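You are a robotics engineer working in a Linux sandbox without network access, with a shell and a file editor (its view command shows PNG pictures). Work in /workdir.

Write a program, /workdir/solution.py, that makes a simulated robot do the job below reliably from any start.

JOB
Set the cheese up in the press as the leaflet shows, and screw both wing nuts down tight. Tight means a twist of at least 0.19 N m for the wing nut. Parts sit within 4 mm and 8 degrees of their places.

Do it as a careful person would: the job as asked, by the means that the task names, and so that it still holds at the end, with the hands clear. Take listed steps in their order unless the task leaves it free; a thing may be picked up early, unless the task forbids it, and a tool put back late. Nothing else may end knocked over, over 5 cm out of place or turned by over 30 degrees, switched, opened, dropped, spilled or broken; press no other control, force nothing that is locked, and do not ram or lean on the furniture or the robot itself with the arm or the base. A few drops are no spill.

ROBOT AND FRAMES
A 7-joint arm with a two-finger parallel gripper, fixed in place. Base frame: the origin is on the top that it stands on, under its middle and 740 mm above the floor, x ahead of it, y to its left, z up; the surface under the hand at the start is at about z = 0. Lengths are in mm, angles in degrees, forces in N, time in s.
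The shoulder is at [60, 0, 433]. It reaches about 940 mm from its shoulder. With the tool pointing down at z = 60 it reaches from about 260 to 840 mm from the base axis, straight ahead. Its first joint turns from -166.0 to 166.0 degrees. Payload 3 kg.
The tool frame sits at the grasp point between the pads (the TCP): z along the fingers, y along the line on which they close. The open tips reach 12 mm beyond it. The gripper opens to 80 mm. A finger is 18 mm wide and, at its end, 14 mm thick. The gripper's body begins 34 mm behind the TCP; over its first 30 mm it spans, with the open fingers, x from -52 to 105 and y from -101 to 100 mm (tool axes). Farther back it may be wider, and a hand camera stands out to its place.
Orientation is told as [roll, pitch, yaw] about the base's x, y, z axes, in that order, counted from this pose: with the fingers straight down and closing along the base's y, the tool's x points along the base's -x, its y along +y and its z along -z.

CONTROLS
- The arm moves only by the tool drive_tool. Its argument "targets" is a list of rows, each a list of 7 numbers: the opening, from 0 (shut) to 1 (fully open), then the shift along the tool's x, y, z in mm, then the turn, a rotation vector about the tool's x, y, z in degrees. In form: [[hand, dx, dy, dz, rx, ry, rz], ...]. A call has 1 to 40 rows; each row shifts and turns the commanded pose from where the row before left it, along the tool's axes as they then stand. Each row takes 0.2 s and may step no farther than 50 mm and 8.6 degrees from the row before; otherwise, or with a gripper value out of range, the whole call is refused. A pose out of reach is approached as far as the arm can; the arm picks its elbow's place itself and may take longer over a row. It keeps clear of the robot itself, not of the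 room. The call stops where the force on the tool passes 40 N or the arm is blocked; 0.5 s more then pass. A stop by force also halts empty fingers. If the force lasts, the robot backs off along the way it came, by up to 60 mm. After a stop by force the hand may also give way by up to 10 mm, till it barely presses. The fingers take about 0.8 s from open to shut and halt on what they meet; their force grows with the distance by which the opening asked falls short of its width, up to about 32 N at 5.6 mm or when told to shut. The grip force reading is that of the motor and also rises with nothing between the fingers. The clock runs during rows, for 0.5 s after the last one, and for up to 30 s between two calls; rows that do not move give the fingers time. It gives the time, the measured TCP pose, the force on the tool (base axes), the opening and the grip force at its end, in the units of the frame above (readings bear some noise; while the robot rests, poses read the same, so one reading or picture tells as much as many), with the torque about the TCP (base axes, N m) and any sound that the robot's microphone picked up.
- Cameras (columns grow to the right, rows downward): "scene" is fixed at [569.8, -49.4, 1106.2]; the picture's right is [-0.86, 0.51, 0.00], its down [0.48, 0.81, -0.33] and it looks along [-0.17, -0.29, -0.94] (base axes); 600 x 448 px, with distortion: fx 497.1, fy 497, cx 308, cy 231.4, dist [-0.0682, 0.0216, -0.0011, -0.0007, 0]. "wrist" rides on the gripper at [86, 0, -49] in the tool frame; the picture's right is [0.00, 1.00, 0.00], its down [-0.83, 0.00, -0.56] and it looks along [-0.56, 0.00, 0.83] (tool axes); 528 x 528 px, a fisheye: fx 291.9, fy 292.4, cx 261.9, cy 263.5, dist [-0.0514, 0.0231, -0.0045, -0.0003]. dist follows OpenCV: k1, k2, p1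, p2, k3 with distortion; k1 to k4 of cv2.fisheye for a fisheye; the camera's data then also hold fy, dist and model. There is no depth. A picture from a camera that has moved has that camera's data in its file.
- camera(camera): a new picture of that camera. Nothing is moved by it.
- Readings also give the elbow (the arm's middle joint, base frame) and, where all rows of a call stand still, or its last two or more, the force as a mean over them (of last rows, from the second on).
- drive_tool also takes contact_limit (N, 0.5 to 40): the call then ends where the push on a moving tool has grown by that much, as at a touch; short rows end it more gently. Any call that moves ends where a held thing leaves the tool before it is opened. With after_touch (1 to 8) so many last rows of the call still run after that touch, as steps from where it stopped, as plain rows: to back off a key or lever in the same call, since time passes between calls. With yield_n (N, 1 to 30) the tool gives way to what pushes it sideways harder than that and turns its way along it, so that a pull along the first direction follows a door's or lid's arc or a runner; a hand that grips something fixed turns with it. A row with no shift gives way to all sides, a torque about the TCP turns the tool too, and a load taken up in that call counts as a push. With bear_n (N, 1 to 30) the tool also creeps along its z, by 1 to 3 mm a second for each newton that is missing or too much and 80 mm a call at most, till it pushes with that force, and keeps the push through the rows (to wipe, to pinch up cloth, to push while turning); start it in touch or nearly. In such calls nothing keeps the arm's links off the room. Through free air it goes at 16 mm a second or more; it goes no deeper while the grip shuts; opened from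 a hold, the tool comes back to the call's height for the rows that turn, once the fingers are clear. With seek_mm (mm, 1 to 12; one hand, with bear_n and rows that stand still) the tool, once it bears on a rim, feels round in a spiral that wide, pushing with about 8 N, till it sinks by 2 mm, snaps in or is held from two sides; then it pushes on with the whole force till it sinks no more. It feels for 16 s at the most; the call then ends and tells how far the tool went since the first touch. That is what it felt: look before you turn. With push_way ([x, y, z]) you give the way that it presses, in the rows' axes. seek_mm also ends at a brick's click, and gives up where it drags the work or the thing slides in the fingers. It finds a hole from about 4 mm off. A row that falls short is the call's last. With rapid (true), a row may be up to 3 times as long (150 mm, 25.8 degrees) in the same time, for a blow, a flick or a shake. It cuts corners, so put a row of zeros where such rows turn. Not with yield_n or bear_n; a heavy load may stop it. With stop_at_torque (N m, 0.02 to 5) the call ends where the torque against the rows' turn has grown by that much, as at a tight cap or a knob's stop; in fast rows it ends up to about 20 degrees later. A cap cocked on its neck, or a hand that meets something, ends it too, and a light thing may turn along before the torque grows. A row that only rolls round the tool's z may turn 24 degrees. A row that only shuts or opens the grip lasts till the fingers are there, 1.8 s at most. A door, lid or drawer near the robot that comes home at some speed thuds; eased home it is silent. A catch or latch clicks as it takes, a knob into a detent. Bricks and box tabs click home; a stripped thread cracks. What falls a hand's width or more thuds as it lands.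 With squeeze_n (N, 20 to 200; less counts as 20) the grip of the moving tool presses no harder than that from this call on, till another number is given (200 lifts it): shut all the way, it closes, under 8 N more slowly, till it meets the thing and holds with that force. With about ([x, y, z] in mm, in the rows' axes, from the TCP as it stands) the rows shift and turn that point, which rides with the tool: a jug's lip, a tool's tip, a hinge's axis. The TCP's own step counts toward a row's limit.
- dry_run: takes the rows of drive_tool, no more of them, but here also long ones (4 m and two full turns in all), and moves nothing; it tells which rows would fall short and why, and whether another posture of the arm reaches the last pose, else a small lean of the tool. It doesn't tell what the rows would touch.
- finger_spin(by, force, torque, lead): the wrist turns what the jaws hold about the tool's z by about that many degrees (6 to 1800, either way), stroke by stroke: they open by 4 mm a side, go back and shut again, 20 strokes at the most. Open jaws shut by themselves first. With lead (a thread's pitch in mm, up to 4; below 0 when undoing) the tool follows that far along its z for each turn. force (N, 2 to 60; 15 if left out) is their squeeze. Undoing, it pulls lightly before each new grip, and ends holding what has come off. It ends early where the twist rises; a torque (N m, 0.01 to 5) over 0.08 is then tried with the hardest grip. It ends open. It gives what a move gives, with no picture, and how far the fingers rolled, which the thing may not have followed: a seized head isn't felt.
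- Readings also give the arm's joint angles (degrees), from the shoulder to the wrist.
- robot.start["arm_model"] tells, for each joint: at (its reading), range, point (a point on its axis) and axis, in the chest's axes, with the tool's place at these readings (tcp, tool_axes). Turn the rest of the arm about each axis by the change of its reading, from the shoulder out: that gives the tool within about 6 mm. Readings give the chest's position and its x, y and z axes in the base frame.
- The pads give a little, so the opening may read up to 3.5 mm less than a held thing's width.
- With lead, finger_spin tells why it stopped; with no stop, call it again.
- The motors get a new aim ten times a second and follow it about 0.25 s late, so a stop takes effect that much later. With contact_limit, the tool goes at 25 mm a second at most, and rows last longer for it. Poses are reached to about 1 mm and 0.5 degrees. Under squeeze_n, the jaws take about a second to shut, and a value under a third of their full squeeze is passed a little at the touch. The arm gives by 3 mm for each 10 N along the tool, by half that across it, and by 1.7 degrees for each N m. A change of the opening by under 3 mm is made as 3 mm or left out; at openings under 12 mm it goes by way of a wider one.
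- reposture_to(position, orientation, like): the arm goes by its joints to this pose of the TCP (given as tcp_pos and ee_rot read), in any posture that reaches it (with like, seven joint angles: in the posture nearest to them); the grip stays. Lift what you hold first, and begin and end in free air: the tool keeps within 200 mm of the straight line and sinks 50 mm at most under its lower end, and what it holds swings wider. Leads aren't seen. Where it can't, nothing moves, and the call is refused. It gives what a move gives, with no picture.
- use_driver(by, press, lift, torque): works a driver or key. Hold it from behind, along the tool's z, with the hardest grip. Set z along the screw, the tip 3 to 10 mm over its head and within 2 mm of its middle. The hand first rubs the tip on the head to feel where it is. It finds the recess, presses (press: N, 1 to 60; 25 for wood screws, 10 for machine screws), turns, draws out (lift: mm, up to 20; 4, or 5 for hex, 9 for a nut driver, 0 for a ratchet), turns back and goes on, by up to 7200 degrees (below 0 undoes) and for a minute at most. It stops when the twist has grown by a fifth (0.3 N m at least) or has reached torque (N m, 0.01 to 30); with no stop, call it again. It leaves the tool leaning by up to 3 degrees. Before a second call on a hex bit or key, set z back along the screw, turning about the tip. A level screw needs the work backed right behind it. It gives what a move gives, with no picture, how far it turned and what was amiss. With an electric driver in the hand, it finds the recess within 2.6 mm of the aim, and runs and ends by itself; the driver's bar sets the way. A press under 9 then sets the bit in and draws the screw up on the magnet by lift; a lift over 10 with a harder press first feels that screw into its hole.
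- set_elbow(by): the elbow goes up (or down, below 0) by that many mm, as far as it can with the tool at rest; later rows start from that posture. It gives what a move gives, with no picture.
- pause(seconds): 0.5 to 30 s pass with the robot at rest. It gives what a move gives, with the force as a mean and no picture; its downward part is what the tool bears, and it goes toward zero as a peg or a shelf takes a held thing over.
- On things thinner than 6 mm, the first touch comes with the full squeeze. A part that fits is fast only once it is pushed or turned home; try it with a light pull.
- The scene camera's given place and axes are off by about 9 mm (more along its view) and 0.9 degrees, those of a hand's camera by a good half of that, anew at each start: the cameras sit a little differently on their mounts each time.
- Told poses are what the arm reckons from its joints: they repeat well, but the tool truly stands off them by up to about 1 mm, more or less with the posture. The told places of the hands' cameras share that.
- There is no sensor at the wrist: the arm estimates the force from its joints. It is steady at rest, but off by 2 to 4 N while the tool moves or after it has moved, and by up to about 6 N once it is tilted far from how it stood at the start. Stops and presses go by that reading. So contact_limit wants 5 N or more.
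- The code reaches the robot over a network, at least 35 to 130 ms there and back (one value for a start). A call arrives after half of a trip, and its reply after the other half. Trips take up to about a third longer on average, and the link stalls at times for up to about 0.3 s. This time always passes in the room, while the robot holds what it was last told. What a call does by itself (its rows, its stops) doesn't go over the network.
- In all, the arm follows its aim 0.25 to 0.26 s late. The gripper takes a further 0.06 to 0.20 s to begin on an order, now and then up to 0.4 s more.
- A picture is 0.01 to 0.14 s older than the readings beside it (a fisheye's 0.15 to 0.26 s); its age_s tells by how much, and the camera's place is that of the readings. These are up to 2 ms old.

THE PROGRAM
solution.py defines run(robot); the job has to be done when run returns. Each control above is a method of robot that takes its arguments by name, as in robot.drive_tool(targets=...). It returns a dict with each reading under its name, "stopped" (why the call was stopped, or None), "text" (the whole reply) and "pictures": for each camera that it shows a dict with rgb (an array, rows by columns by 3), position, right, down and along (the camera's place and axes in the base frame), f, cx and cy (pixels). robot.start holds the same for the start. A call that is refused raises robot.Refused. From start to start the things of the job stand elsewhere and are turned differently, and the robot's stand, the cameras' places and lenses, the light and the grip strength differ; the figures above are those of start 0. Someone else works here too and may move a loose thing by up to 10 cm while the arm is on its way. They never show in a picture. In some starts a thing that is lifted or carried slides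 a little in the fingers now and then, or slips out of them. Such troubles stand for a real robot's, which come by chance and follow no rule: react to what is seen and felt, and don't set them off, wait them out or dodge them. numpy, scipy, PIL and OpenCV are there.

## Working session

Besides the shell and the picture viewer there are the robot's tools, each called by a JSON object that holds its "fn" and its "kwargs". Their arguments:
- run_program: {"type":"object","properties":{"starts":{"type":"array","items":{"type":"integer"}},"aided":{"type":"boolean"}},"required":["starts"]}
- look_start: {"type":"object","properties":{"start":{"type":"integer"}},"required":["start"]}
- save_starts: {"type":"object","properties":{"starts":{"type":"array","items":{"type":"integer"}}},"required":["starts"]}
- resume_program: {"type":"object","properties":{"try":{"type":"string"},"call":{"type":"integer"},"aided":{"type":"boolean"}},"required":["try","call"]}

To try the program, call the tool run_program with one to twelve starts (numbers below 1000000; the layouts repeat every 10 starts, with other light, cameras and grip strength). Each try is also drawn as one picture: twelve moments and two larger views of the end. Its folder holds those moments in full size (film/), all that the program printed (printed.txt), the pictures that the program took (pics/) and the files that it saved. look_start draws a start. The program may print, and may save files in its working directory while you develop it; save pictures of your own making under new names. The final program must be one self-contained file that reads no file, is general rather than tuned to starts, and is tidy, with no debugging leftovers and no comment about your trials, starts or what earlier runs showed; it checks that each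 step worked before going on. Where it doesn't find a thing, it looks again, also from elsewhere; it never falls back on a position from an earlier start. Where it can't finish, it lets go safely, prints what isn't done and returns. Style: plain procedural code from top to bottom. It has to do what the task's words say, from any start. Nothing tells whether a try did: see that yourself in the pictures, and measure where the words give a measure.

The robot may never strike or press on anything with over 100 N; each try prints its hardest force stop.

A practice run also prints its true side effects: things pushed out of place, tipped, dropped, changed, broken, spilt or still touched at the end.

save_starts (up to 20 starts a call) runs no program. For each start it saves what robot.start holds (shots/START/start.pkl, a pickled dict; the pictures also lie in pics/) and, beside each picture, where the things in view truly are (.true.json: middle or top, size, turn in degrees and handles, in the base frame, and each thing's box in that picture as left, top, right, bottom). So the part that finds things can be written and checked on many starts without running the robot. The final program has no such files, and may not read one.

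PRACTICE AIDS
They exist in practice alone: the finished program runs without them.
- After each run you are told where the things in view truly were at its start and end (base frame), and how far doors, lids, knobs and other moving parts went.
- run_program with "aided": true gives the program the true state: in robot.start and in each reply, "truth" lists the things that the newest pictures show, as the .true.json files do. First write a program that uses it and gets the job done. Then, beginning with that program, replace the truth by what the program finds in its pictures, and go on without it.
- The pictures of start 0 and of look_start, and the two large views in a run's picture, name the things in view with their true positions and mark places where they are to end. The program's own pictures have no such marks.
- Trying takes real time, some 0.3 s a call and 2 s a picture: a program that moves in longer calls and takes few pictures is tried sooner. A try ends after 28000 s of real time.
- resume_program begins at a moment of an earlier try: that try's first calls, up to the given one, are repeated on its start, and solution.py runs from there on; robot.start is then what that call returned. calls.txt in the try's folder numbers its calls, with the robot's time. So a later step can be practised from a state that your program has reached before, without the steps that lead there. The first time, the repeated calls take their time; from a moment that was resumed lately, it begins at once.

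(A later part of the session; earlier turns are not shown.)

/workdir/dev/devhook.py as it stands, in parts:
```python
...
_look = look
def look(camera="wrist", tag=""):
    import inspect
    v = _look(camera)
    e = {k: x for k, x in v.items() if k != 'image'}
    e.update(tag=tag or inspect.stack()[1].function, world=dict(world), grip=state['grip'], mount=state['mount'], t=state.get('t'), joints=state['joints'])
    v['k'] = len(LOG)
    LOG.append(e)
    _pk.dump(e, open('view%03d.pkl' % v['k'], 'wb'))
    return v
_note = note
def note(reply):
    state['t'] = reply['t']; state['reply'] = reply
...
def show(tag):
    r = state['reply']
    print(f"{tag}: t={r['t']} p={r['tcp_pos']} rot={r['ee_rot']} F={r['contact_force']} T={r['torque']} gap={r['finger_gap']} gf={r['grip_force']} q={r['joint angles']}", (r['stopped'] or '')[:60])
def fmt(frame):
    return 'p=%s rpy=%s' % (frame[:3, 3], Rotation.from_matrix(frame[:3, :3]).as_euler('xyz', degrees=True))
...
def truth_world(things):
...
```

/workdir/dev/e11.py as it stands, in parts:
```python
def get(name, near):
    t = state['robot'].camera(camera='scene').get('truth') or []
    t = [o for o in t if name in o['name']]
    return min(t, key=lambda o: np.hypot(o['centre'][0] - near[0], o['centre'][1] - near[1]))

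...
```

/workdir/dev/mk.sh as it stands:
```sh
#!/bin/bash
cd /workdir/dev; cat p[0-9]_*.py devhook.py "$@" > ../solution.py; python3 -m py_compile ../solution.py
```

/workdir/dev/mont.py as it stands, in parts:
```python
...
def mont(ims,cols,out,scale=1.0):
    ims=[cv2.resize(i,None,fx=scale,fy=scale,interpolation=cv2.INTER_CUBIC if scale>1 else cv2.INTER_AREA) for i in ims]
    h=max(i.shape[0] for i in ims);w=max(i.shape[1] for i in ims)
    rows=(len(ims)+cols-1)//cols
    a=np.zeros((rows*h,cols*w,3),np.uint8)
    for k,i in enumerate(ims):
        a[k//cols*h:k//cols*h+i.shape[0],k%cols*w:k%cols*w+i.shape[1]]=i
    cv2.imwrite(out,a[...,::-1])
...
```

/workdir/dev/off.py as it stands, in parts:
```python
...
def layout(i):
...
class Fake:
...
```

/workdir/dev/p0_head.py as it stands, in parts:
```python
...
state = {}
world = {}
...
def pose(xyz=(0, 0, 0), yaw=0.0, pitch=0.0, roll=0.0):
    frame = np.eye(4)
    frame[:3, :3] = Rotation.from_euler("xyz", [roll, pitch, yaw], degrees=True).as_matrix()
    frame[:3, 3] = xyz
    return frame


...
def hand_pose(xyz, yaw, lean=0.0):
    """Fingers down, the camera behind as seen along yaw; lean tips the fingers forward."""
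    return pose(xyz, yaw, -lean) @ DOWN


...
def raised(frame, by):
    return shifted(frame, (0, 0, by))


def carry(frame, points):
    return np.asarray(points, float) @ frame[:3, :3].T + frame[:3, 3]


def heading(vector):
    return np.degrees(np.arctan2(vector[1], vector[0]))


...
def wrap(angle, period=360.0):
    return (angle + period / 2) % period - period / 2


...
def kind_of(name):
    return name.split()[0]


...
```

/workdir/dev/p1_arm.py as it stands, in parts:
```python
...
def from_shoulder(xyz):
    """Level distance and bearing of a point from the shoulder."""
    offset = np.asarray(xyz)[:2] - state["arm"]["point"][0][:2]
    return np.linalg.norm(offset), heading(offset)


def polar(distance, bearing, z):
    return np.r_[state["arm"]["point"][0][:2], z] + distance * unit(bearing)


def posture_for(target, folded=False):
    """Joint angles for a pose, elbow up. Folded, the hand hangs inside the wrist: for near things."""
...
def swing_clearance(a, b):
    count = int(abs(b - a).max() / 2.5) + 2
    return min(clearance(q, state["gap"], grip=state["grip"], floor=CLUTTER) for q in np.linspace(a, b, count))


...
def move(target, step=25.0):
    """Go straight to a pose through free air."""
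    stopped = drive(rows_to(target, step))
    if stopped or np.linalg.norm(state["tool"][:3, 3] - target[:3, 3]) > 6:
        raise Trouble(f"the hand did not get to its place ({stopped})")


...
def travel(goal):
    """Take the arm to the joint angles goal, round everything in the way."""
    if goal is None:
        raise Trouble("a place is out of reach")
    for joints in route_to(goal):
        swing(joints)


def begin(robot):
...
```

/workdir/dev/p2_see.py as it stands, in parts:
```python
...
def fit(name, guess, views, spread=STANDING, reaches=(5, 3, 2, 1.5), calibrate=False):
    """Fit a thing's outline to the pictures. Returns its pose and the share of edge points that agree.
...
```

View /workdir/start0/pics/000_scene.png

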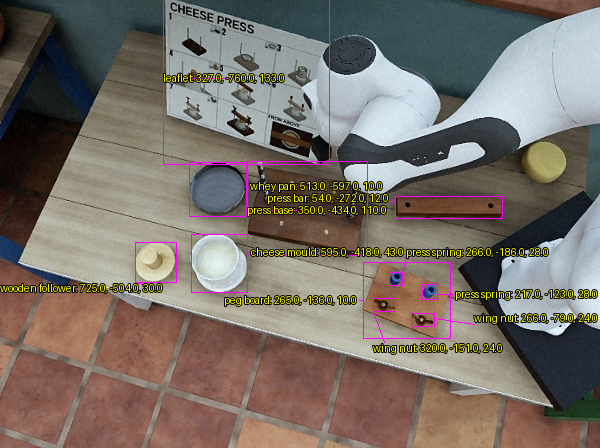

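View /workdir/start0/pics/000_wrist.png

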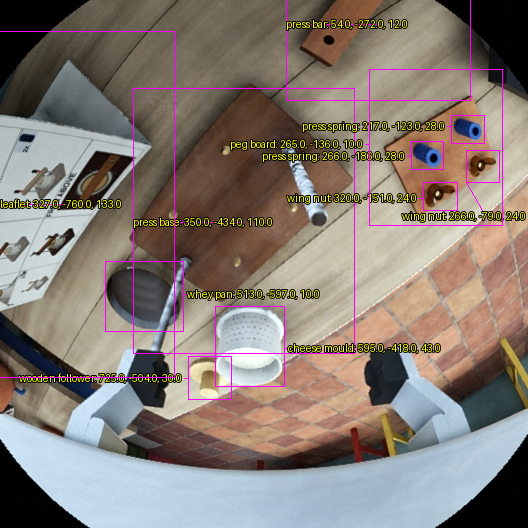

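```bash
cd /workdir/dev; for f in e3.py e4.py e5.py e6.py e7.py; do echo "#### $f"; cat $f; done
```

```text
#### e3.py

def run(robot):
    begin(robot)
    world.update(truth_world(robot.start['truth']))
    P = world['press']; c = P[:3, 3]; ax = heading(P[:3, 0]); ax = from_shoulder(c)[1] + wrap(ax - from_shoulder(c)[1], 180)
    views = []
    for yaw, z, dx, dy in ((-90, 265, 60, -30), (0, 300, 60, 50), (90, 265, -60, 30), (170, 265, -60, -30)):
        q = posture_for(hand_pose(carry(pose([c[0], c[1], 0], ax), [dx, dy, z]), ax + yaw)); travel(q); show('cal'); print('   asked', q)
        views.append(look())
    world['press'], s = fit('press', P, views, reaches=(12, 8, 5, 3, 2, 1.5), calibrate=True)
    print('press', fmt(world['press']), s, 'mount', fmt(state['mount']))
    c = world['press'][:3, 3]; ax = ax + wrap(heading(world['press'][:3, 0]) - ax, 180)
    for name, r, top, rest in (('pan', 67.2, 16, DECK), ('mould', 51, 76, DECK + PAN_FLOOR)):
        p = world[name][:3, 3]; d, b = from_shoulder(p)
        travel(posture_for(hand_pose(polar(min(d, 730), b, top + 150), b)))
        world[name], s = fit(name, world[name], [look()]); print(name, fmt(world[name]), s)
        p = world[name][:3, 3]
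        yaw = b + 20
        G = hand_pose(p + r * unit(yaw + 90) + [0, 0, top], yaw)
        print('clear', clearance(posture_for(G), 24, ignore=[name]))
        set_opening(26)
        travel(posture_for(raised(G, 50))); move_exactly(raised(G, 25)); show('above'); look()
        move(G, 10); show('at'); set_opening(0); show('shut')
        state['grip'] = (name, inverse(state['tool']) @ world.pop(name))
        move(raised(G, 60), 10); show('lifted')
        v = look()
        f, s = fit(name, v['tool'] @ state['grip'][1], [v], STACKED); print('in hand', fmt(f), s, 'expected', fmt(v['tool'] @ state['grip'][1]))
        G = hand_pose(c + r * unit(ax + 90) + [0, 0, rest + top], ax)
        print('clear', clearance(posture_for(G), 24, ignore=[name]))
        travel(posture_for(raised(G, 60))); move_exactly(raised(G, 30)); show('over'); v = look()
        f, s = fit(name, v['tool'] @ state['grip'][1], [v], STACKED); print('in hand', fmt(f), s, 'expected', fmt(v['tool'] @ state['grip'][1]))
        truth('pan', 'mould')
        print(feel_to(raised(G, -4), 1.5)); show('down')
        set_opening(22); show('open')
        world[name] = pose([c[0], c[1], rest]); state['grip'] = None
        move(raised(G, 50), 10)
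        set_opening(80)
        travel(posture_for(hand_pose([c[0], c[1], 255], ax + 90)))
        v = look(); f, s = fit(name, world[name], [v], STACKED); print('placed', fmt(f), s)
        f, s = fit('press', world['press'], [v]); print('press', fmt(f), s)
        truth('pan', 'mould', 'base')
        set_opening(80)
        checkpoint(name)

    name = 'follower'
    p = world[name][:3, 3]; d, b = from_shoulder(p)
    travel(posture_for(hand_pose(polar(d - 110, b, 190), b, 20)))
    world[name], s = fit(name, world[name], [look()]); print(name, fmt(world[name]), s)
    p = world[name][:3, 3]; d, b = from_shoulder(p)
    for lean in (25, 30, 35, 40):
        for back in (0, 5):
            G = hand_pose(p + [0, 0, 48], b, lean) @ pose([0, 0, -back]); q = posture_for(G)
            print(lean, back, q, None if q is None else clearance(q, 60, ignore=[name]))
    checkpoint('foll')
#### e4.py

def run(robot):
    restore(robot, '/workdir/runs/006_start7/cp_foll.pkl')
    print(state['arm']['range'])
    c = world['press'][:3, 3]; ax = from_shoulder(c)[1] + wrap(heading(world['press'][:3, 0]) - from_shoulder(c)[1], 180)
    world['pan'] = pose([543, -76, 32]); world['mould'] = pose([542.5, -77, 36])
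    name = 'follower'
    world[name], s = fit(name, world[name], [look()]); print(name, fmt(world[name]), s)
    p = world[name][:3, 3]; d, b = from_shoulder(p)
    G = hand_pose(p + [0, 0, 48], b, 31) @ pose([0, 0, -4])
    set_opening(62)
    travel(posture_for(raised(G, 60))); move_exactly(raised(G, 35)); show('above'); v = look()
    f, s = fit(name, world[name], [v]); print(name, fmt(f), s)
    move(G, 10); show('at'); set_opening(0); show('shut')
    state['grip'] = (name, inverse(state['tool']) @ world.pop(name))
    move(raised(G, 30), 10); show('lifted')
    v = look(); f, s = fit(name, v['tool'] @ state['grip'][1], [v], (5, 5, 5, 5, 5, 0)); print('in hand', fmt(f), s, 'expected', fmt(v['tool'] @ state['grip'][1]))
    truth('follower')
    G = shifted(G, -(d - 740) * unit(b))
    move(raised(G, 15)); show('near')
    print(feel_to(raised(G, -5), 1.5)); show('down')
    set_opening(62)
    world[name] = pose(polar(740, b, 0)); state['grip'] = None
    move(raised(G, 45), 10)
    p = world[name][:3, 3]
    G = hand_pose(p + [0, 0, 48], b)
    travel(posture_for(raised(G, 70))); v = look()
    world[name], s = fit(name, world[name], [v]); print(name, fmt(world[name]), s)
    truth('follower')
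    p = world[name][:3, 3]
    G = hand_pose(p + [0, 0, 48], b)
    move_exactly(raised(G, 30)); move(G, 10); set_opening(0); show('shut')
    state['grip'] = (name, inverse(state['tool']) @ world.pop(name))
    move(raised(G, 60), 10); show('lifted')
    v = look(); f, s = fit(name, v['tool'] @ state['grip'][1], [v], (5, 5, 5, 5, 5, 0)); print('in hand', fmt(f), s, 'expected', fmt(v['tool'] @ state['grip'][1]))
    G = hand_pose(world['mould'][:3, 3] + [0, 0, CURD_TOP + 48], ax + 45)
    print('clear', clearance(posture_for(G), 52, ignore=['mould']))
    travel(posture_for(raised(G, 65))); move_exactly(raised(G, 45)); show('over'); v = look()
    f, s = fit(name, v['tool'] @ state['grip'][1], [v], (5, 5, 5, 5, 5, 0)); print('in hand', fmt(f), s, 'expected', fmt(v['tool'] @ state['grip'][1]))
    f, s = fit('mould', world['mould'], [v], (5, 5, 0, 0, 0, 0)); print('mould', fmt(f), s)
    truth('follower', 'mould')
    print(feel_to(raised(G, -6), 2)); show('down')
    set_opening(52); show('open')
    world[name] = raised(world['mould'], CURD_TOP); state['grip'] = None
    move(raised(G, 60), 15); set_opening(80)
    travel(posture_for(hand_pose([c[0], c[1], 255], ax + 90)))
    v = look(); f, s = fit(name, world[name], [v], (5, 5, 5, 0, 0, 0)); print('placed', fmt(f), s)
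    truth('follower', 'mould', 'pan', 'base')
    checkpoint('follower')
#### e5.py

def run(robot):
    from_view(robot, '/workdir/runs/008_start7/view002.pkl', '/workdir/runs/007_start7/cp_follower.pkl')
    c = world['press'][:3, 3]; ax = from_shoulder(c)[1] + wrap(heading(world['press'][:3, 0]) - from_shoulder(c)[1], 180)
    world['follower'] = pose([543, -76.5, 88])
    name = 'bar'
    def grasp():
        B = world['bar']; d, b = from_shoulder(B[:3, 3])
        x = B[:3, 0] * np.sign(B[:3, 0] @ unit(b))
        return hand_pose(B[:3, 3] + 38 * x + [0, 0, 19], heading(-x))
    move(raised(state['tool'], 60))
    G = hand_pose(c - 38 * unit(ax) + [0, 0, ROD_TOP + 19], ax)
    A = shifted(raised(G, 20), 40 * unit(ax + 90))
    print([q for q in route_to(posture_for(A))])
    travel(posture_for(A)); move_exactly(A); show('beside'); v = look()
    f, s = fit(name, v['tool'] @ state['grip'][1], [v], (3, 1, 2, 1, 3, 1)); print('in hand', fmt(f), s, 'expected', fmt(v['tool'] @ state['grip'][1]))
    state['grip'] = (name, inverse(v['tool']) @ f)
    f, s = fit('press', world['press'], [v]); print('press', fmt(f), s, 'was', fmt(world['press']))
    truth('bar', 'base')
    checkpoint('beside')
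    B = pose(c + [0, 0, ROD_TOP], ax + wrap(heading((state['tool'] @ state['grip'][1])[:3, 0]) - ax + 90, 360) // 180 * 180)
    G = B @ inverse(state['grip'][1]); print('G', fmt(G))
    move_exactly(raised(G, 15)); move_exactly(raised(G, 5)); show('over'); look()
    truth('bar')
    print(feel_to(raised(G, -15), 1)); show('down1'); look()
    truth('bar', 'base')
    if state['tool'][2, 3] < G[2, 3] - 10:
        print(feel_to(raised(G, -78), 3, 9)); show('down2'); look()
        truth('bar', 'base')
        if state['tool'][2, 3] < G[2, 3] - 69:
            set_opening(56); show('open')
            world[name] = raised(B, -72); state['grip'] = None
            move(raised(G, 10), 15); set_opening(80)
            travel(posture_for(hand_pose([c[0], c[1], 270], ax + 90)))
            v = look(); f, s = fit(name, world[name], [v], (2, 2, 5, 3, 3, 1)); print('placed', fmt(f), s)
            truth('follower', 'mould', 'pan', 'base', 'bar')
            checkpoint('bar')
#### e6.py

def attempt(q):
    tool = arm_at(q)[2]
    angles = Rotation.from_matrix((tool @ DOWN)[:3, :3]).as_euler("xyz", degrees=True)
    try:
        r = note(state["robot"].reposture_to(position=tool[:3, 3].tolist(), orientation=angles.tolist(), like=q.tolist()))
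        print('   ok', q, '->', state['joints'], r['stopped'], r['t'])
        return True
    except state['robot'].Refused as e:
        print('   refused', q, e)
        return False

def run(robot):
    restore(robot, '/workdir/runs/007_start7/cp_follower.pkl')
    v = _pk.load(open('/workdir/runs/008_start7/view002.pkl', 'rb'))
    world.clear(); world.update(v['world']); state.update(grip=v['grip'], opening=0.0, joints=v['joints'], tool=v['tool'], gap=v['gap'])
    b = -37
    T0 = state['tool'].copy()
    for up, out in ((0, 0), (30, 20), (70, 20), (120, 0), (160, -30)):
        T = shifted(raised(T0, up), out * unit(b))
        if up: move(T)
        show('at %d %d' % (up, out))
        home = state['joints'].copy()
        print(' small'); 
        if attempt(home + [4, -2, 0, 0, 0, 0, 0]): attempt(home)
        for reach, height, j7 in ((312, 345, 8), (340, 345, 8), (380, 430, 8), (330, 260, -90), (330, 120, -60)):
            q = joints_for(hand_pose(polar(reach, b, height), b - j7), np.array([b, 0, 0, 160, 0, 30, j7]))
            if q is None: continue
            s = swing_clearance(state['joints'], q)
            print(' ', reach, height, j7, 'clear %.0f' % s, 'tilt %.0f' % max(tilt_of(arm_at(x)[2]) for x in np.linspace(home, q, 20)))
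            if s > 12 and attempt(q):
                if not attempt(home):
                    return
#### e7.py

def run(robot):
    restore(robot, '/workdir/runs/011_start7/cp_bar.pkl')
    c = world['press'][:3, 3]; ax = from_shoulder(c)[1] + wrap(heading(world['press'][:3, 0]) - from_shoulder(c)[1], 180)
    for name, side in (('spring 1', 1), ('spring 2', -1)):
        p = world[name][:3, 3]; d, b = from_shoulder(p)
        G = hand_pose(p + [0, 0, 26], b + 180)
        travel(posture_for(raised(G, 80), True)); show('look'); v = look()
        world[name], s = fit(name, world[name], [v], (20, 20, 0, 0, 0, 0)); print(name, fmt(world[name]), s, p)
        for n in ('nut 1', 'nut 2', 'board'):
            f, s = fit(n, world[n], [v]); print(n, fmt(f), s, world[n][:3, 3])
        G = hand_pose(world[name][:3, 3] + [0, 0, 26], b + 180)
        set_opening(40)
        move_exactly(raised(G, 28)); show('above'); v = look()
        f, s = fit(name, world[name], [v], (20, 20, 0, 0, 0, 0)); print(name, fmt(f), s)
        move_exactly(G, 10); show('at'); set_opening(0); show('shut')
        state['grip'] = (name, inverse(state['tool']) @ world.pop(name))
        move(raised(G, 20), 5); move(raised(G, 70)); show('lifted')
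        v = look(); f, s = fit(name, v['tool'] @ state['grip'][1], [v], (3, 1, 2, 1, 3, 0)); print('in hand', fmt(inverse(v['tool']) @ f), s, 'expected', fmt(state['grip'][1]))
        truth('spring')
        rod = c + side * ROD_X * unit(ax) + [0, 0, ROD_TOP]
        G = hand_pose(rod + [0, 0, 26], ax)
        A = shifted(raised(G, 12), 35 * unit(ax))
        travel(posture_for(raised(A, 15))); move_exactly(A); show('beside'); v = look()
        f, s = fit('press', world['press'], [v]); print('press', fmt(f), s, 'was', fmt(world['press']))
        move_exactly(raised(G, 12)); move_exactly(raised(G, 4)); show('over'); look()
        truth('spring')
        print(feel_to(raised(G, -8), 1)); show('down1')
        if state['tool'][2, 3] > G[2, 3] - 5:
            return
        print(feel_to(raised(G, -54), 3)); show('down2'); look()
        truth('spring', 'bar')
        set_opening(40); show('open')
        world[name] = pose(rod - [0, 0, 48]); state['grip'] = None
        move(raised(G, 30), 15)
        v = look(); f, s = fit(name, world[name], [v], (2, 2, 5, 3, 3, 0)); print('placed', fmt(f), s)
        truth('spring', 'bar', 'base')
        checkpoint(name.replace(' ', ''))
```

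```bash
cd /workdir/dev; for f in e8.py e9.py e10.py e11.py mont.py; do echo "#### $f"; cat $f; done; ls /workdir/runs; ls /workdir/runs/017_start7 | head -30; cat /workdir/shots/0/pics/000_scene.true.json | head -c 2500
```

```text
#### e8.py

def run(robot):
    restore(robot, '/workdir/runs/012_start7/cp_spring2.pkl')
    c = world['press'][:3, 3]; ax = from_shoulder(c)[1] + wrap(heading(world['press'][:3, 0]) - from_shoulder(c)[1], 180)
    name, side = 'nut 1', 1
    def grasp():
        N = world[name]; d, b = from_shoulder(N[:3, 3])
        return hand_pose(N[:3, 3] + [0, 0, 16], b + 180 + wrap(heading(N[:3, 0]) - b, 180))
    G = grasp()
    set_opening(44)
    travel(posture_for(raised(G, 70), True)); show('look'); v = look()
    world[name], s = fit(name, world[name], [v]); print(name, fmt(world[name]), s)
    G = grasp()
    move_exactly(raised(G, 28)); show('above'); v = look()
    f, s = fit(name, world[name], [v]); print(name, fmt(f), s)
    move_exactly(G, 10); show('at'); set_opening(0); show('shut')
    state['grip'] = (name, inverse(state['tool']) @ world.pop(name))
    move(raised(G, 20), 5); move(raised(G, 80)); show('lifted')
    v = look(); f, s = fit(name, v['tool'] @ state['grip'][1], [v], (3, 1, 2, 1, 3, 3)); print('in hand', fmt(inverse(v['tool']) @ f), s, 'expected', fmt(state['grip'][1]))
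    truth('nut')
    rod = c + side * ROD_X * unit(ax) + [0, 0, ROD_TOP]
    G = hand_pose(rod + [0, 0, 16], ax + 180)
    A = shifted(raised(G, 15), 35 * unit(ax + 180))
    q = posture_for(raised(A, 15)); print(q)
    travel(q); move_exactly(A); show('beside'); v = look()
    f, s = fit('press', world['press'], [v]); print('press', fmt(f), s, 'was', fmt(world['press']))
    move_exactly(raised(G, 15)); move_exactly(raised(G, 3)); show('over'); look()
    truth('nut')
    checkpoint('over')
    print(feel_to(raised(G, -6), 0.7)); show('down1'); look()
    truth('nut')
    for i in range(3):
        print(drive([[0, 0, 0, 0, 0, 15]] * 6, bear_n=5)); show('turn'); print(state['reply']['text'][:300] if i == 0 else '')
        truth('nut')
    look()
    checkpoint('turned')
    print(drive([[0, 0, -0.7, 0, 0, 0]] * 6, contact_limit=8)); show('pull')
    truth('nut', 'base')
#### e9.py

PITCH = 1.5
def stroke(nut, limit):
    """nut: dict(at=xyz of grip, yaw=hand yaw at stroke start)"""
    G = hand_pose(nut['at'], nut['yaw'])
    if state['opening'] < 60: set_opening(64)
    turn = wrap(heading(state['tool'][:3, 1]) - heading(G[:3, 1]) + 180) - 180
    if abs(wrap(turn)) > 30:
        n = int(-turn / 24) + 1
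        drive([[0, 0, 0, 0, 0, turn / n]] * n)
    move_exactly(G)
    set_opening(0)
    a = state['tool']; Ta = state['torque'][2]; Fa = state['force']; gap = state['gap']
    stopped = drive([[0, 0, PITCH / 24, 0, 0, 15]] * 12, stop_at_torque=limit)
    b = state['tool']
    turned = wrap(heading(a[:3, 1]) - heading(b[:3, 1]) - 90) + 90
    print('stroke t=%.0f gap %.1f' % (state['t'], gap), a[:3, 3], Fa, '->', b[:3, 3], state['force'], 'turned %.0f Tz %.2f -> %.2f' % (turned, Ta, state['torque'][2]), state['joints'][[0, 2, 6]], (stopped or '')[:70])
    if turned > 150: nut['at'][:2] += 0.7 * ((a[:2, 3] + b[:2, 3]) / 2 - nut['at'][:2])
    nut['at'][2] -= PITCH * turned / 360
    nut['yaw'] = nut['yaw'] + wrap(-turned, 180)
    return stopped

def run(robot):
    restore(robot, '/workdir/runs/013_start7/cp_turned.pkl')
    c = world['press'][:3, 3]; ax = from_shoulder(c)[1] + wrap(heading(world['press'][:3, 0]) - from_shoulder(c)[1], 180)
    nuts = [dict(at=np.array([641.25, -74.4, 233.0]), yaw=92.0)]
    state['grip'] = None
    for i in range(12):
        if stroke(nuts[0], 0.25): break
        if i % 4 == 3: truth('nut', 'bar', 'spring', 'base')
    set_opening(64); move(raised(state['tool'], 40))
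    world['nut 1'] = pose(nuts[0]['at'] - [0, 0, 16], nuts[0]['yaw'])
    state['nuts'] = nuts
    checkpoint('nut1')
    name, side = 'nut 2', -1
    def grasp():
        N = world[name]; d, b = from_shoulder(N[:3, 3])
        return hand_pose(N[:3, 3] + [0, 0, 16], b + 180 + wrap(heading(N[:3, 0]) - b, 180))
    G = grasp()
    set_opening(44)
    travel(posture_for(raised(G, 70), True)); show('look'); v = look()
    world[name], s = fit(name, world[name], [v]); print(name, fmt(world[name]), s)
    G = grasp()
    move_exactly(raised(G, 28)); show('above')
    move_exactly(G, 10); show('at'); set_opening(0); show('shut')
    state['grip'] = (name, inverse(state['tool']) @ world.pop(name))
    move(raised(G, 20), 5); move(raised(G, 80)); show('lifted')
    v = look(); f, s = fit(name, v['tool'] @ state['grip'][1], [v], (3, 1, 2, 1, 3, 3)); print('in hand', fmt(inverse(v['tool']) @ f), s, 'expected', fmt(state['grip'][1]))
    rod = c + side * ROD_X * unit(ax) + [0, 0, ROD_TOP]
    G = hand_pose(rod + [0, 0, 16], ax + 150)
    q = posture_for(raised(G, 45)); print(q)
    travel(q); move_exactly(raised(G, 15)); move_exactly(raised(G, 3)); show('over'); look()
    checkpoint('over')
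    print(feel_to(raised(G, -6), 0.7)); show('down1')
    truth('nut')
    print(drive([[0, 0, 0, 0, 0, 15]] * 16, bear_n=5)); show('turn')
    truth('nut')
    state['grip'] = None
    nuts.append(dict(at=np.r_[rod[:2], state['tool'][2, 3]], yaw=heading(state['tool'][:3, 1]) - 90 + 180))
    for i in range(12):
        if stroke(nuts[1], 0.25): break
        if i % 4 == 3: truth('nut', 'bar', 'spring', 'base')
    checkpoint('nut2')
#### e10.py

PITCH = 1.5
def back(nut):
    G = hand_pose(nut['at'], nut['yaw'])
    set_opening(64)
    if np.linalg.norm(state['tool'][:2, 3] - G[:2, 3]) > 10:
        move(raised(state['tool'], 40))
        travel(posture_for(raised(G, 40))); move(raised(G, 20))
    else:
        turn = wrap(heading(state['tool'][:3, 1]) - heading(G[:3, 1]) + 150) - 150
        n = int(-turn / 24) + 1
        if n > 1: drive([[0, 0, 0, 0, 0, turn / n]] * n)
    move(G)
    set_opening(0)

def stroke(nut, limit, parts=1):
    back(nut)
    a = state['tool']; Ta = state['torque'][2]; Fa = state['force']; gap = state['gap']
    Ts = []
    for i in range(parts):
        stopped = drive([[0, 0, PITCH / 24, 0, 0, 15]] * (12 // parts), stop_at_torque=limit)
        Ts.append(state['torque'][2])
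        if stopped: break
    b = state['tool']
    turned = wrap(heading(a[:3, 1]) - heading(b[:3, 1]) - 90) + 90
    print('stroke t=%.0f gap %.1f' % (state['t'], gap), a[:3, 3], Fa, '->', b[:3, 3], state['force'], 'turned %.0f Tz %.2f ->' % (turned, Ta), np.array(Ts), state['joints'][[0, 2, 6]], (stopped or '')[:50])
    if turned > 150: nut['at'][:2] += 0.5 * ((a[:2, 3] + b[:2, 3]) / 2 - nut['at'][:2])
    nut['at'][2] -= PITCH * turned / 360
    yaw = nut['yaw'] - turned
    nut['yaw'] = nut['mid'] + wrap(yaw - nut['mid'], 180)
    return stopped

def run(robot):
    restore(robot, '/workdir/runs/014_start7/cp_nut2.pkl')
    nuts = state['nuts']
    nuts[0].update(yaw=25.0 + 180, mid=125.0); nuts[1].update(yaw=-29.0 + 180, mid=125.0)
    world['nut 2'] = pose(nuts[1]['at'] - [0, 0, 16], nuts[1]['yaw'])
    for i in range(6):
        r = note(robot.pause(seconds=0.5 if i < 3 else 2)); print(r['torque'], r['contact_force'])
    print(r['text'])
    for k, n in ((1, 10), (0, 7)):
        for i in range(n):
            stroke(nuts[k], 0.6)
        truth('nut', 'bar', 'spring', 'base')
    checkpoint('touch')
    for k in (0, 1, 0, 1):
        for i in range(2):
            if stroke(nuts[k], 0.6, 4): break
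        truth('nut', 'bar', 'spring', 'base', 'follower')
        checkpoint('last')
#### e11.py

def get(name, near):
    t = state['robot'].camera(camera='scene').get('truth') or []
    t = [o for o in t if name in o['name']]
    return min(t, key=lambda o: np.hypot(o['centre'][0] - near[0], o['centre'][1] - near[1]))

def run(robot):
    restore(robot, '/workdir/runs/014_start7/cp_nut2.pkl')
    state['opening'] = 0
    show('start')
    at = np.array([640.5, -74.6, 225.4])
    set_opening(64)
    o = get('nut', at); print(o['yaw'], o['foot_top_z'])
    yaw = 125 + wrap(o['yaw'] - 125, 180)
    G = hand_pose(at, yaw)
    move(raised(state['tool'], 40)); travel(posture_for(raised(G, 40)))
    move_exactly(G); set_opening(0); show('gripped')
    def back(by):
        set_opening(64); drive([[0, 0, 0, 0, 0, -by / 4]] * 4); set_opening(0); show('regrip')
    def step(n, rate, **kw):
        s = drive([[0, 0, 0, 0, 0, rate]] * n, **kw)
        y = heading(state['tool'][:3, 1]) - 90
        print('hand %.1f T %s F %s gap %.1f' % (y % 360, state['torque'], state['force'], state['gap']), 'STOP' if s else '', end=' ')
        t = robot.camera(camera='scene')['truth']
        print([(o['name'][:5], o['yaw'], o['centre'][:2]) for o in t if ('nut' in o['name'] and o['centre'][0] > 600) or 'base' in o['name']])
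        return [o['yaw'] for o in t if 'base' in o['name']][0], s
    for i in range(3):
        step(5, 3); look()
    for i in range(16):
        p, s = step(2, 1.5)
        if i % 3 == 0: look()
        if abs(wrap(p + 178)) > 8: break
    look()
    set_opening(64); show('open'); truth('nut', 'base')
    o = get('nut', at); yaw = 125 + wrap(o['yaw'] - 125, 180)
    move_exactly(hand_pose(state['tool'][:3, 3], yaw)); set_opening(0); show('regrip')
    p, s = step(25, 3, stop_at_torque=0.45); look()
    if not s: step(10, 2, stop_at_torque=0.3)
    set_opening(64); show('open'); truth('nut', 'base'); look()
    move(raised(state['tool'], 40)); look()
#### mont.py
import sys,pickle,cv2,numpy as np
def mont(ims,cols,out,scale=1.0):
    ims=[cv2.resize(i,None,fx=scale,fy=scale,interpolation=cv2.INTER_CUBIC if scale>1 else cv2.INTER_AREA) for i in ims]
    h=max(i.shape[0] for i in ims);w=max(i.shape[1] for i in ims)
    rows=(len(ims)+cols-1)//cols
    a=np.zeros((rows*h,cols*w,3),np.uint8)
    for k,i in enumerate(ims):
        a[k//cols*h:k//cols*h+i.shape[0],k%cols*w:k%cols*w+i.shape[1]]=i
    cv2.imwrite(out,a[...,::-1])
if __name__=='__main__':
    L=pickle.load(open(sys.argv[1]+'/log.pkl','rb'))
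    cols=int(sys.argv[2]);sc=float(sys.argv[3])
    sel=sys.argv[4:]
    ims=[]
    for k,e in enumerate(L):
        if 'pic' not in e: continue
        if sel and e['tag'] not in sel and str(k) not in sel: continue
        i=e['pic']['rgb'].copy()
        cv2.putText(i,f"{k} {e['tag']}",(5,520),0,0.6,(255,0,0),2)
        ims.append(i)
    mont(ims,cols,'/workdir/v/a.png',sc)
002_start1
003_start9
004_start9
005_start7
006_start7
007_start7
008_start7
009_start7
010_start7
011_start7
012_start7
013_start7
014_start7
015_start7
016_start7
017_start7
calls.txt
film
film.png
pics
printed.txt
solution.py
view000.pkl
view001.pkl
view002.pkl
view003.pkl
view004.pkl
view005.pkl
view006.pkl
view007.pkl
view008.pkl
view009.pkl
view010.pkl
{"time_s": 0.0, "things": [{"name": "press base", "centre": [350.0, -434.0, 110.0], "size": [260.0, 170.0, 220.0], "yaw": 138.0, "tilt": 0, "foot_top_z": [0.0, 220.0], "box": [247, 161, 367, 255]}, {"name": "whey pan", "centre": [513.0, -597.0, 10.0], "size": [136.0, 136.0, 20.0], "yaw": 135.0, "tilt": 0, "foot_top_z": [0.0, 20.0], "box": [189, 162, 246, 216]}, {"name": "cheese mould", "centre": [595.0, -418.0, 43.0], "size": [120.0, 120.0, 85.0], "yaw": 157.0, "tilt": 0, "foot_top_z": [0.0, 85.0], "box": [191, 234, 247, 292]}, {"name": "wooden follower", "centre": [725.0, -504.0, 30.0], "size": [94.0, 94.0, 60.0], "yaw": 139.0, "tilt": 0, "foot_top_z": [0.0, 60.0], "box": [135, 242, 176, 282]}, {"name": "press bar", "centre": [54.0, -272.0, 12.0], "size": [250.0, 42.0, 24.0], "yaw": 149.0, "tilt": 0, "foot_top_z": [0.0, 24.0], "box": [395, 196, 502, 218]}, {"name": "press spring", "centre": [266.0, -186.0, 28.0], "size": [24.0, 23.0, 36.0], "yaw": 127.0, "tilt": 0, "foot_top_z": [10.0, 46.0], "box": [389, 272, 402, 285]}, {"name": "press spring",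 "centre": [217.0, -123.0, 28.0], "size": [24.0, 23.0, 36.0], "yaw": 127.0, "tilt": 0, "foot_top_z": [10.0, 46.0], "box": [422, 284, 437, 299]}, {"name": "wing nut", "centre": [320.0, -151.0, 24.0], "size": [52.0, 21.0, 27.0], "yaw": 127.0, "tilt": 0, "foot_top_z": [10.0, 37.0], "box": [373, 298, 395, 311]}, {"name": "wing nut", "centre": [266.0, -79.0, 24.0], "size": [52.0, 21.0, 27.0], "yaw": 127.0, "tilt": 0, "foot_top_z": [10.0, 37.0], "box": [411, 313, 434, 326]}, {"name": "peg board", "centre": [265.0, -136.0, 10.0], "size": [170.0, 120.0, 20.0], "yaw": 127.0, "tilt": 0, "foot_top_z": [0.0, 20.0], "box": [363, 262, 450, 338]}, {"name": "leaflet", "centre": [327.0, -760.0, 133.0], "size": [420.0, 193.0, 265.0], "yaw": 129.0, "tilt": 0, "foot_top_z": [0.0, 265.0], "box": [163, -4, 329, 164]}]}
```

```bash
cd /workdir/dev; python3 -c "
from off import *
ims=[]
for i in range(10):
    f=Fake(i+10); ims.append(f.start['pictures']['scene']['rgb'])
mont(ims,4,'/workdir/v/a.png',0.8)
for i in range(10):
    W=layout(i); f=Fake(i)
    print(i, 'tcp',f.start['tcp_pos'], {k:(W[k][:2,3].round().tolist(), round(heading(W[k][:3,0]))) for k in ('press','pan','mould','follower','bar','board','leaflet')})
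"
```

```text
0 tcp [301.2, -395.6, 304.6] {'press': ([350.0, -434.0], 138), 'pan': ([513.0, -597.0], 135), 'mould': ([595.0, -418.0], 157), 'follower': ([725.0, -504.0], 139), 'bar': ([54.0, -272.0], 149), 'board': ([265.0, -136.0], 127), 'leaflet': ([327.0, -760.0], 129)}Traceback (most recent call last):
  File "<string>", line 9, in <module>
    print(i, 'tcp',f.start['tcp_pos'], {k:(W[k][:2,3].round().tolist(), round(heading(W[k][:3,0]))) for k in ('press','pan','mould','follower','bar','board','leaflet')})
                                           ~^^^
KeyError: 'leaflet'
```

View /workdir/v/a.png

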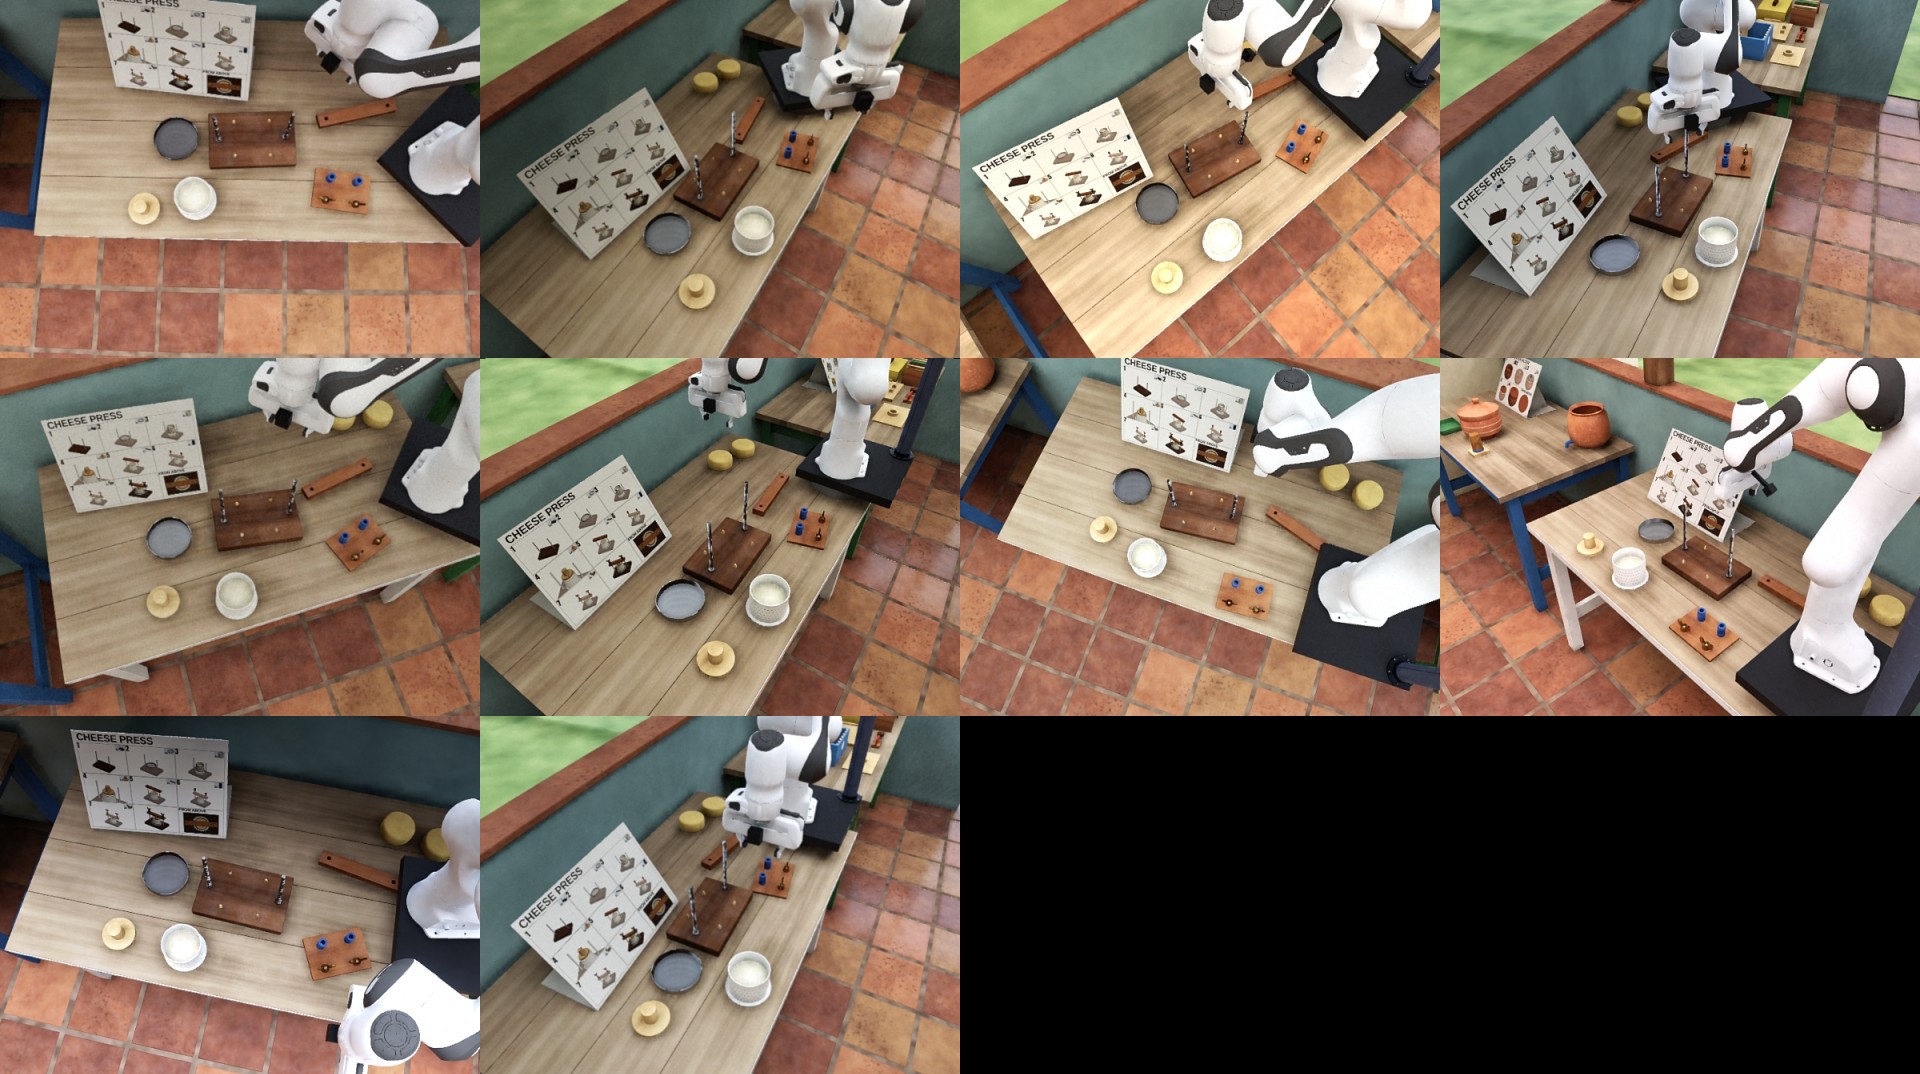

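```bash
cd /workdir/dev; python3 - <<'E'
import re
s=open('devhook.py').read()
s=s.replace('''    v = _look(camera)
''','''    v = _look(camera)
    v['truth'] = state.get('pic_truth')
''')
s=s.replace('''_note = note
''','''_view_of = view_of
def view_of(reply, camera):
    state['pic_truth'] = reply.get('truth')
    return _view_of(reply, camera)
_note = note
''')
open('devhook.py','w').write(s)
E
cat > s1.py <<'E'

def run(robot):
    begin(robot)
    world.update(truth_world(robot.start['truth']))
    show('start')
    if state['tool'][2, 3] < 320: move(raised(state['tool'], 320 - state['tool'][2, 3]))
    P = world['press']; c = P[:3, 3]; ax = heading(P[:3, 0]); ax = from_shoulder(c)[1] + wrap(ax - from_shoulder(c)[1], 180)
    views = []
    for yaw, z, dx, dy in ((0, 320, 20, 40), (-90, 300, 40, 0), (90, 290, -40, 20), (170, 290, -70, -20)):
        q = posture_for(hand_pose(carry(pose([c[0], c[1], 0], ax), [dx, dy, z]), ax + yaw)); travel(q); show('cal')
        views.append(look(tag='cal'))
        for n, f in truth_world(views[-1]['truth']).items():
            if n not in world and kind_of(n) not in ('nut', 'spring'): world[n] = f
    world['press'], s = fit('press', P, views, reaches=(12, 8, 5, 3, 2, 1.5), calibrate=True)
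    print('press', fmt(world['press']), s, 'mount', fmt(state['mount']))
    for name, h in (('pan', 160), ('mould', 220), ('follower', 190)):
        d, b = from_shoulder(world[name][:3, 3])
        for hh in range(h, 400, 30):
            q = posture_for(hand_pose(polar(min(d, 700), b, hh), b, 0 if d < 720 else 15))
            if q is not None and swing_clearance(q, q) > 15: break
        travel(q); show(name); look(tag=name)
    for name in ('board', 'bar'):
        d, b = from_shoulder(world[name][:3, 3])
        for hh in range(130, 400, 20):
            q = posture_for(hand_pose(polar(max(d, 215), b, hh), b + 180), True)
            if q is not None and swing_clearance(q, q) > 15: break
        travel(q); show(name); look(tag=name)
    look('scene', tag='scene')
E
./mk.sh s1.py
```

```text
(no output)
```

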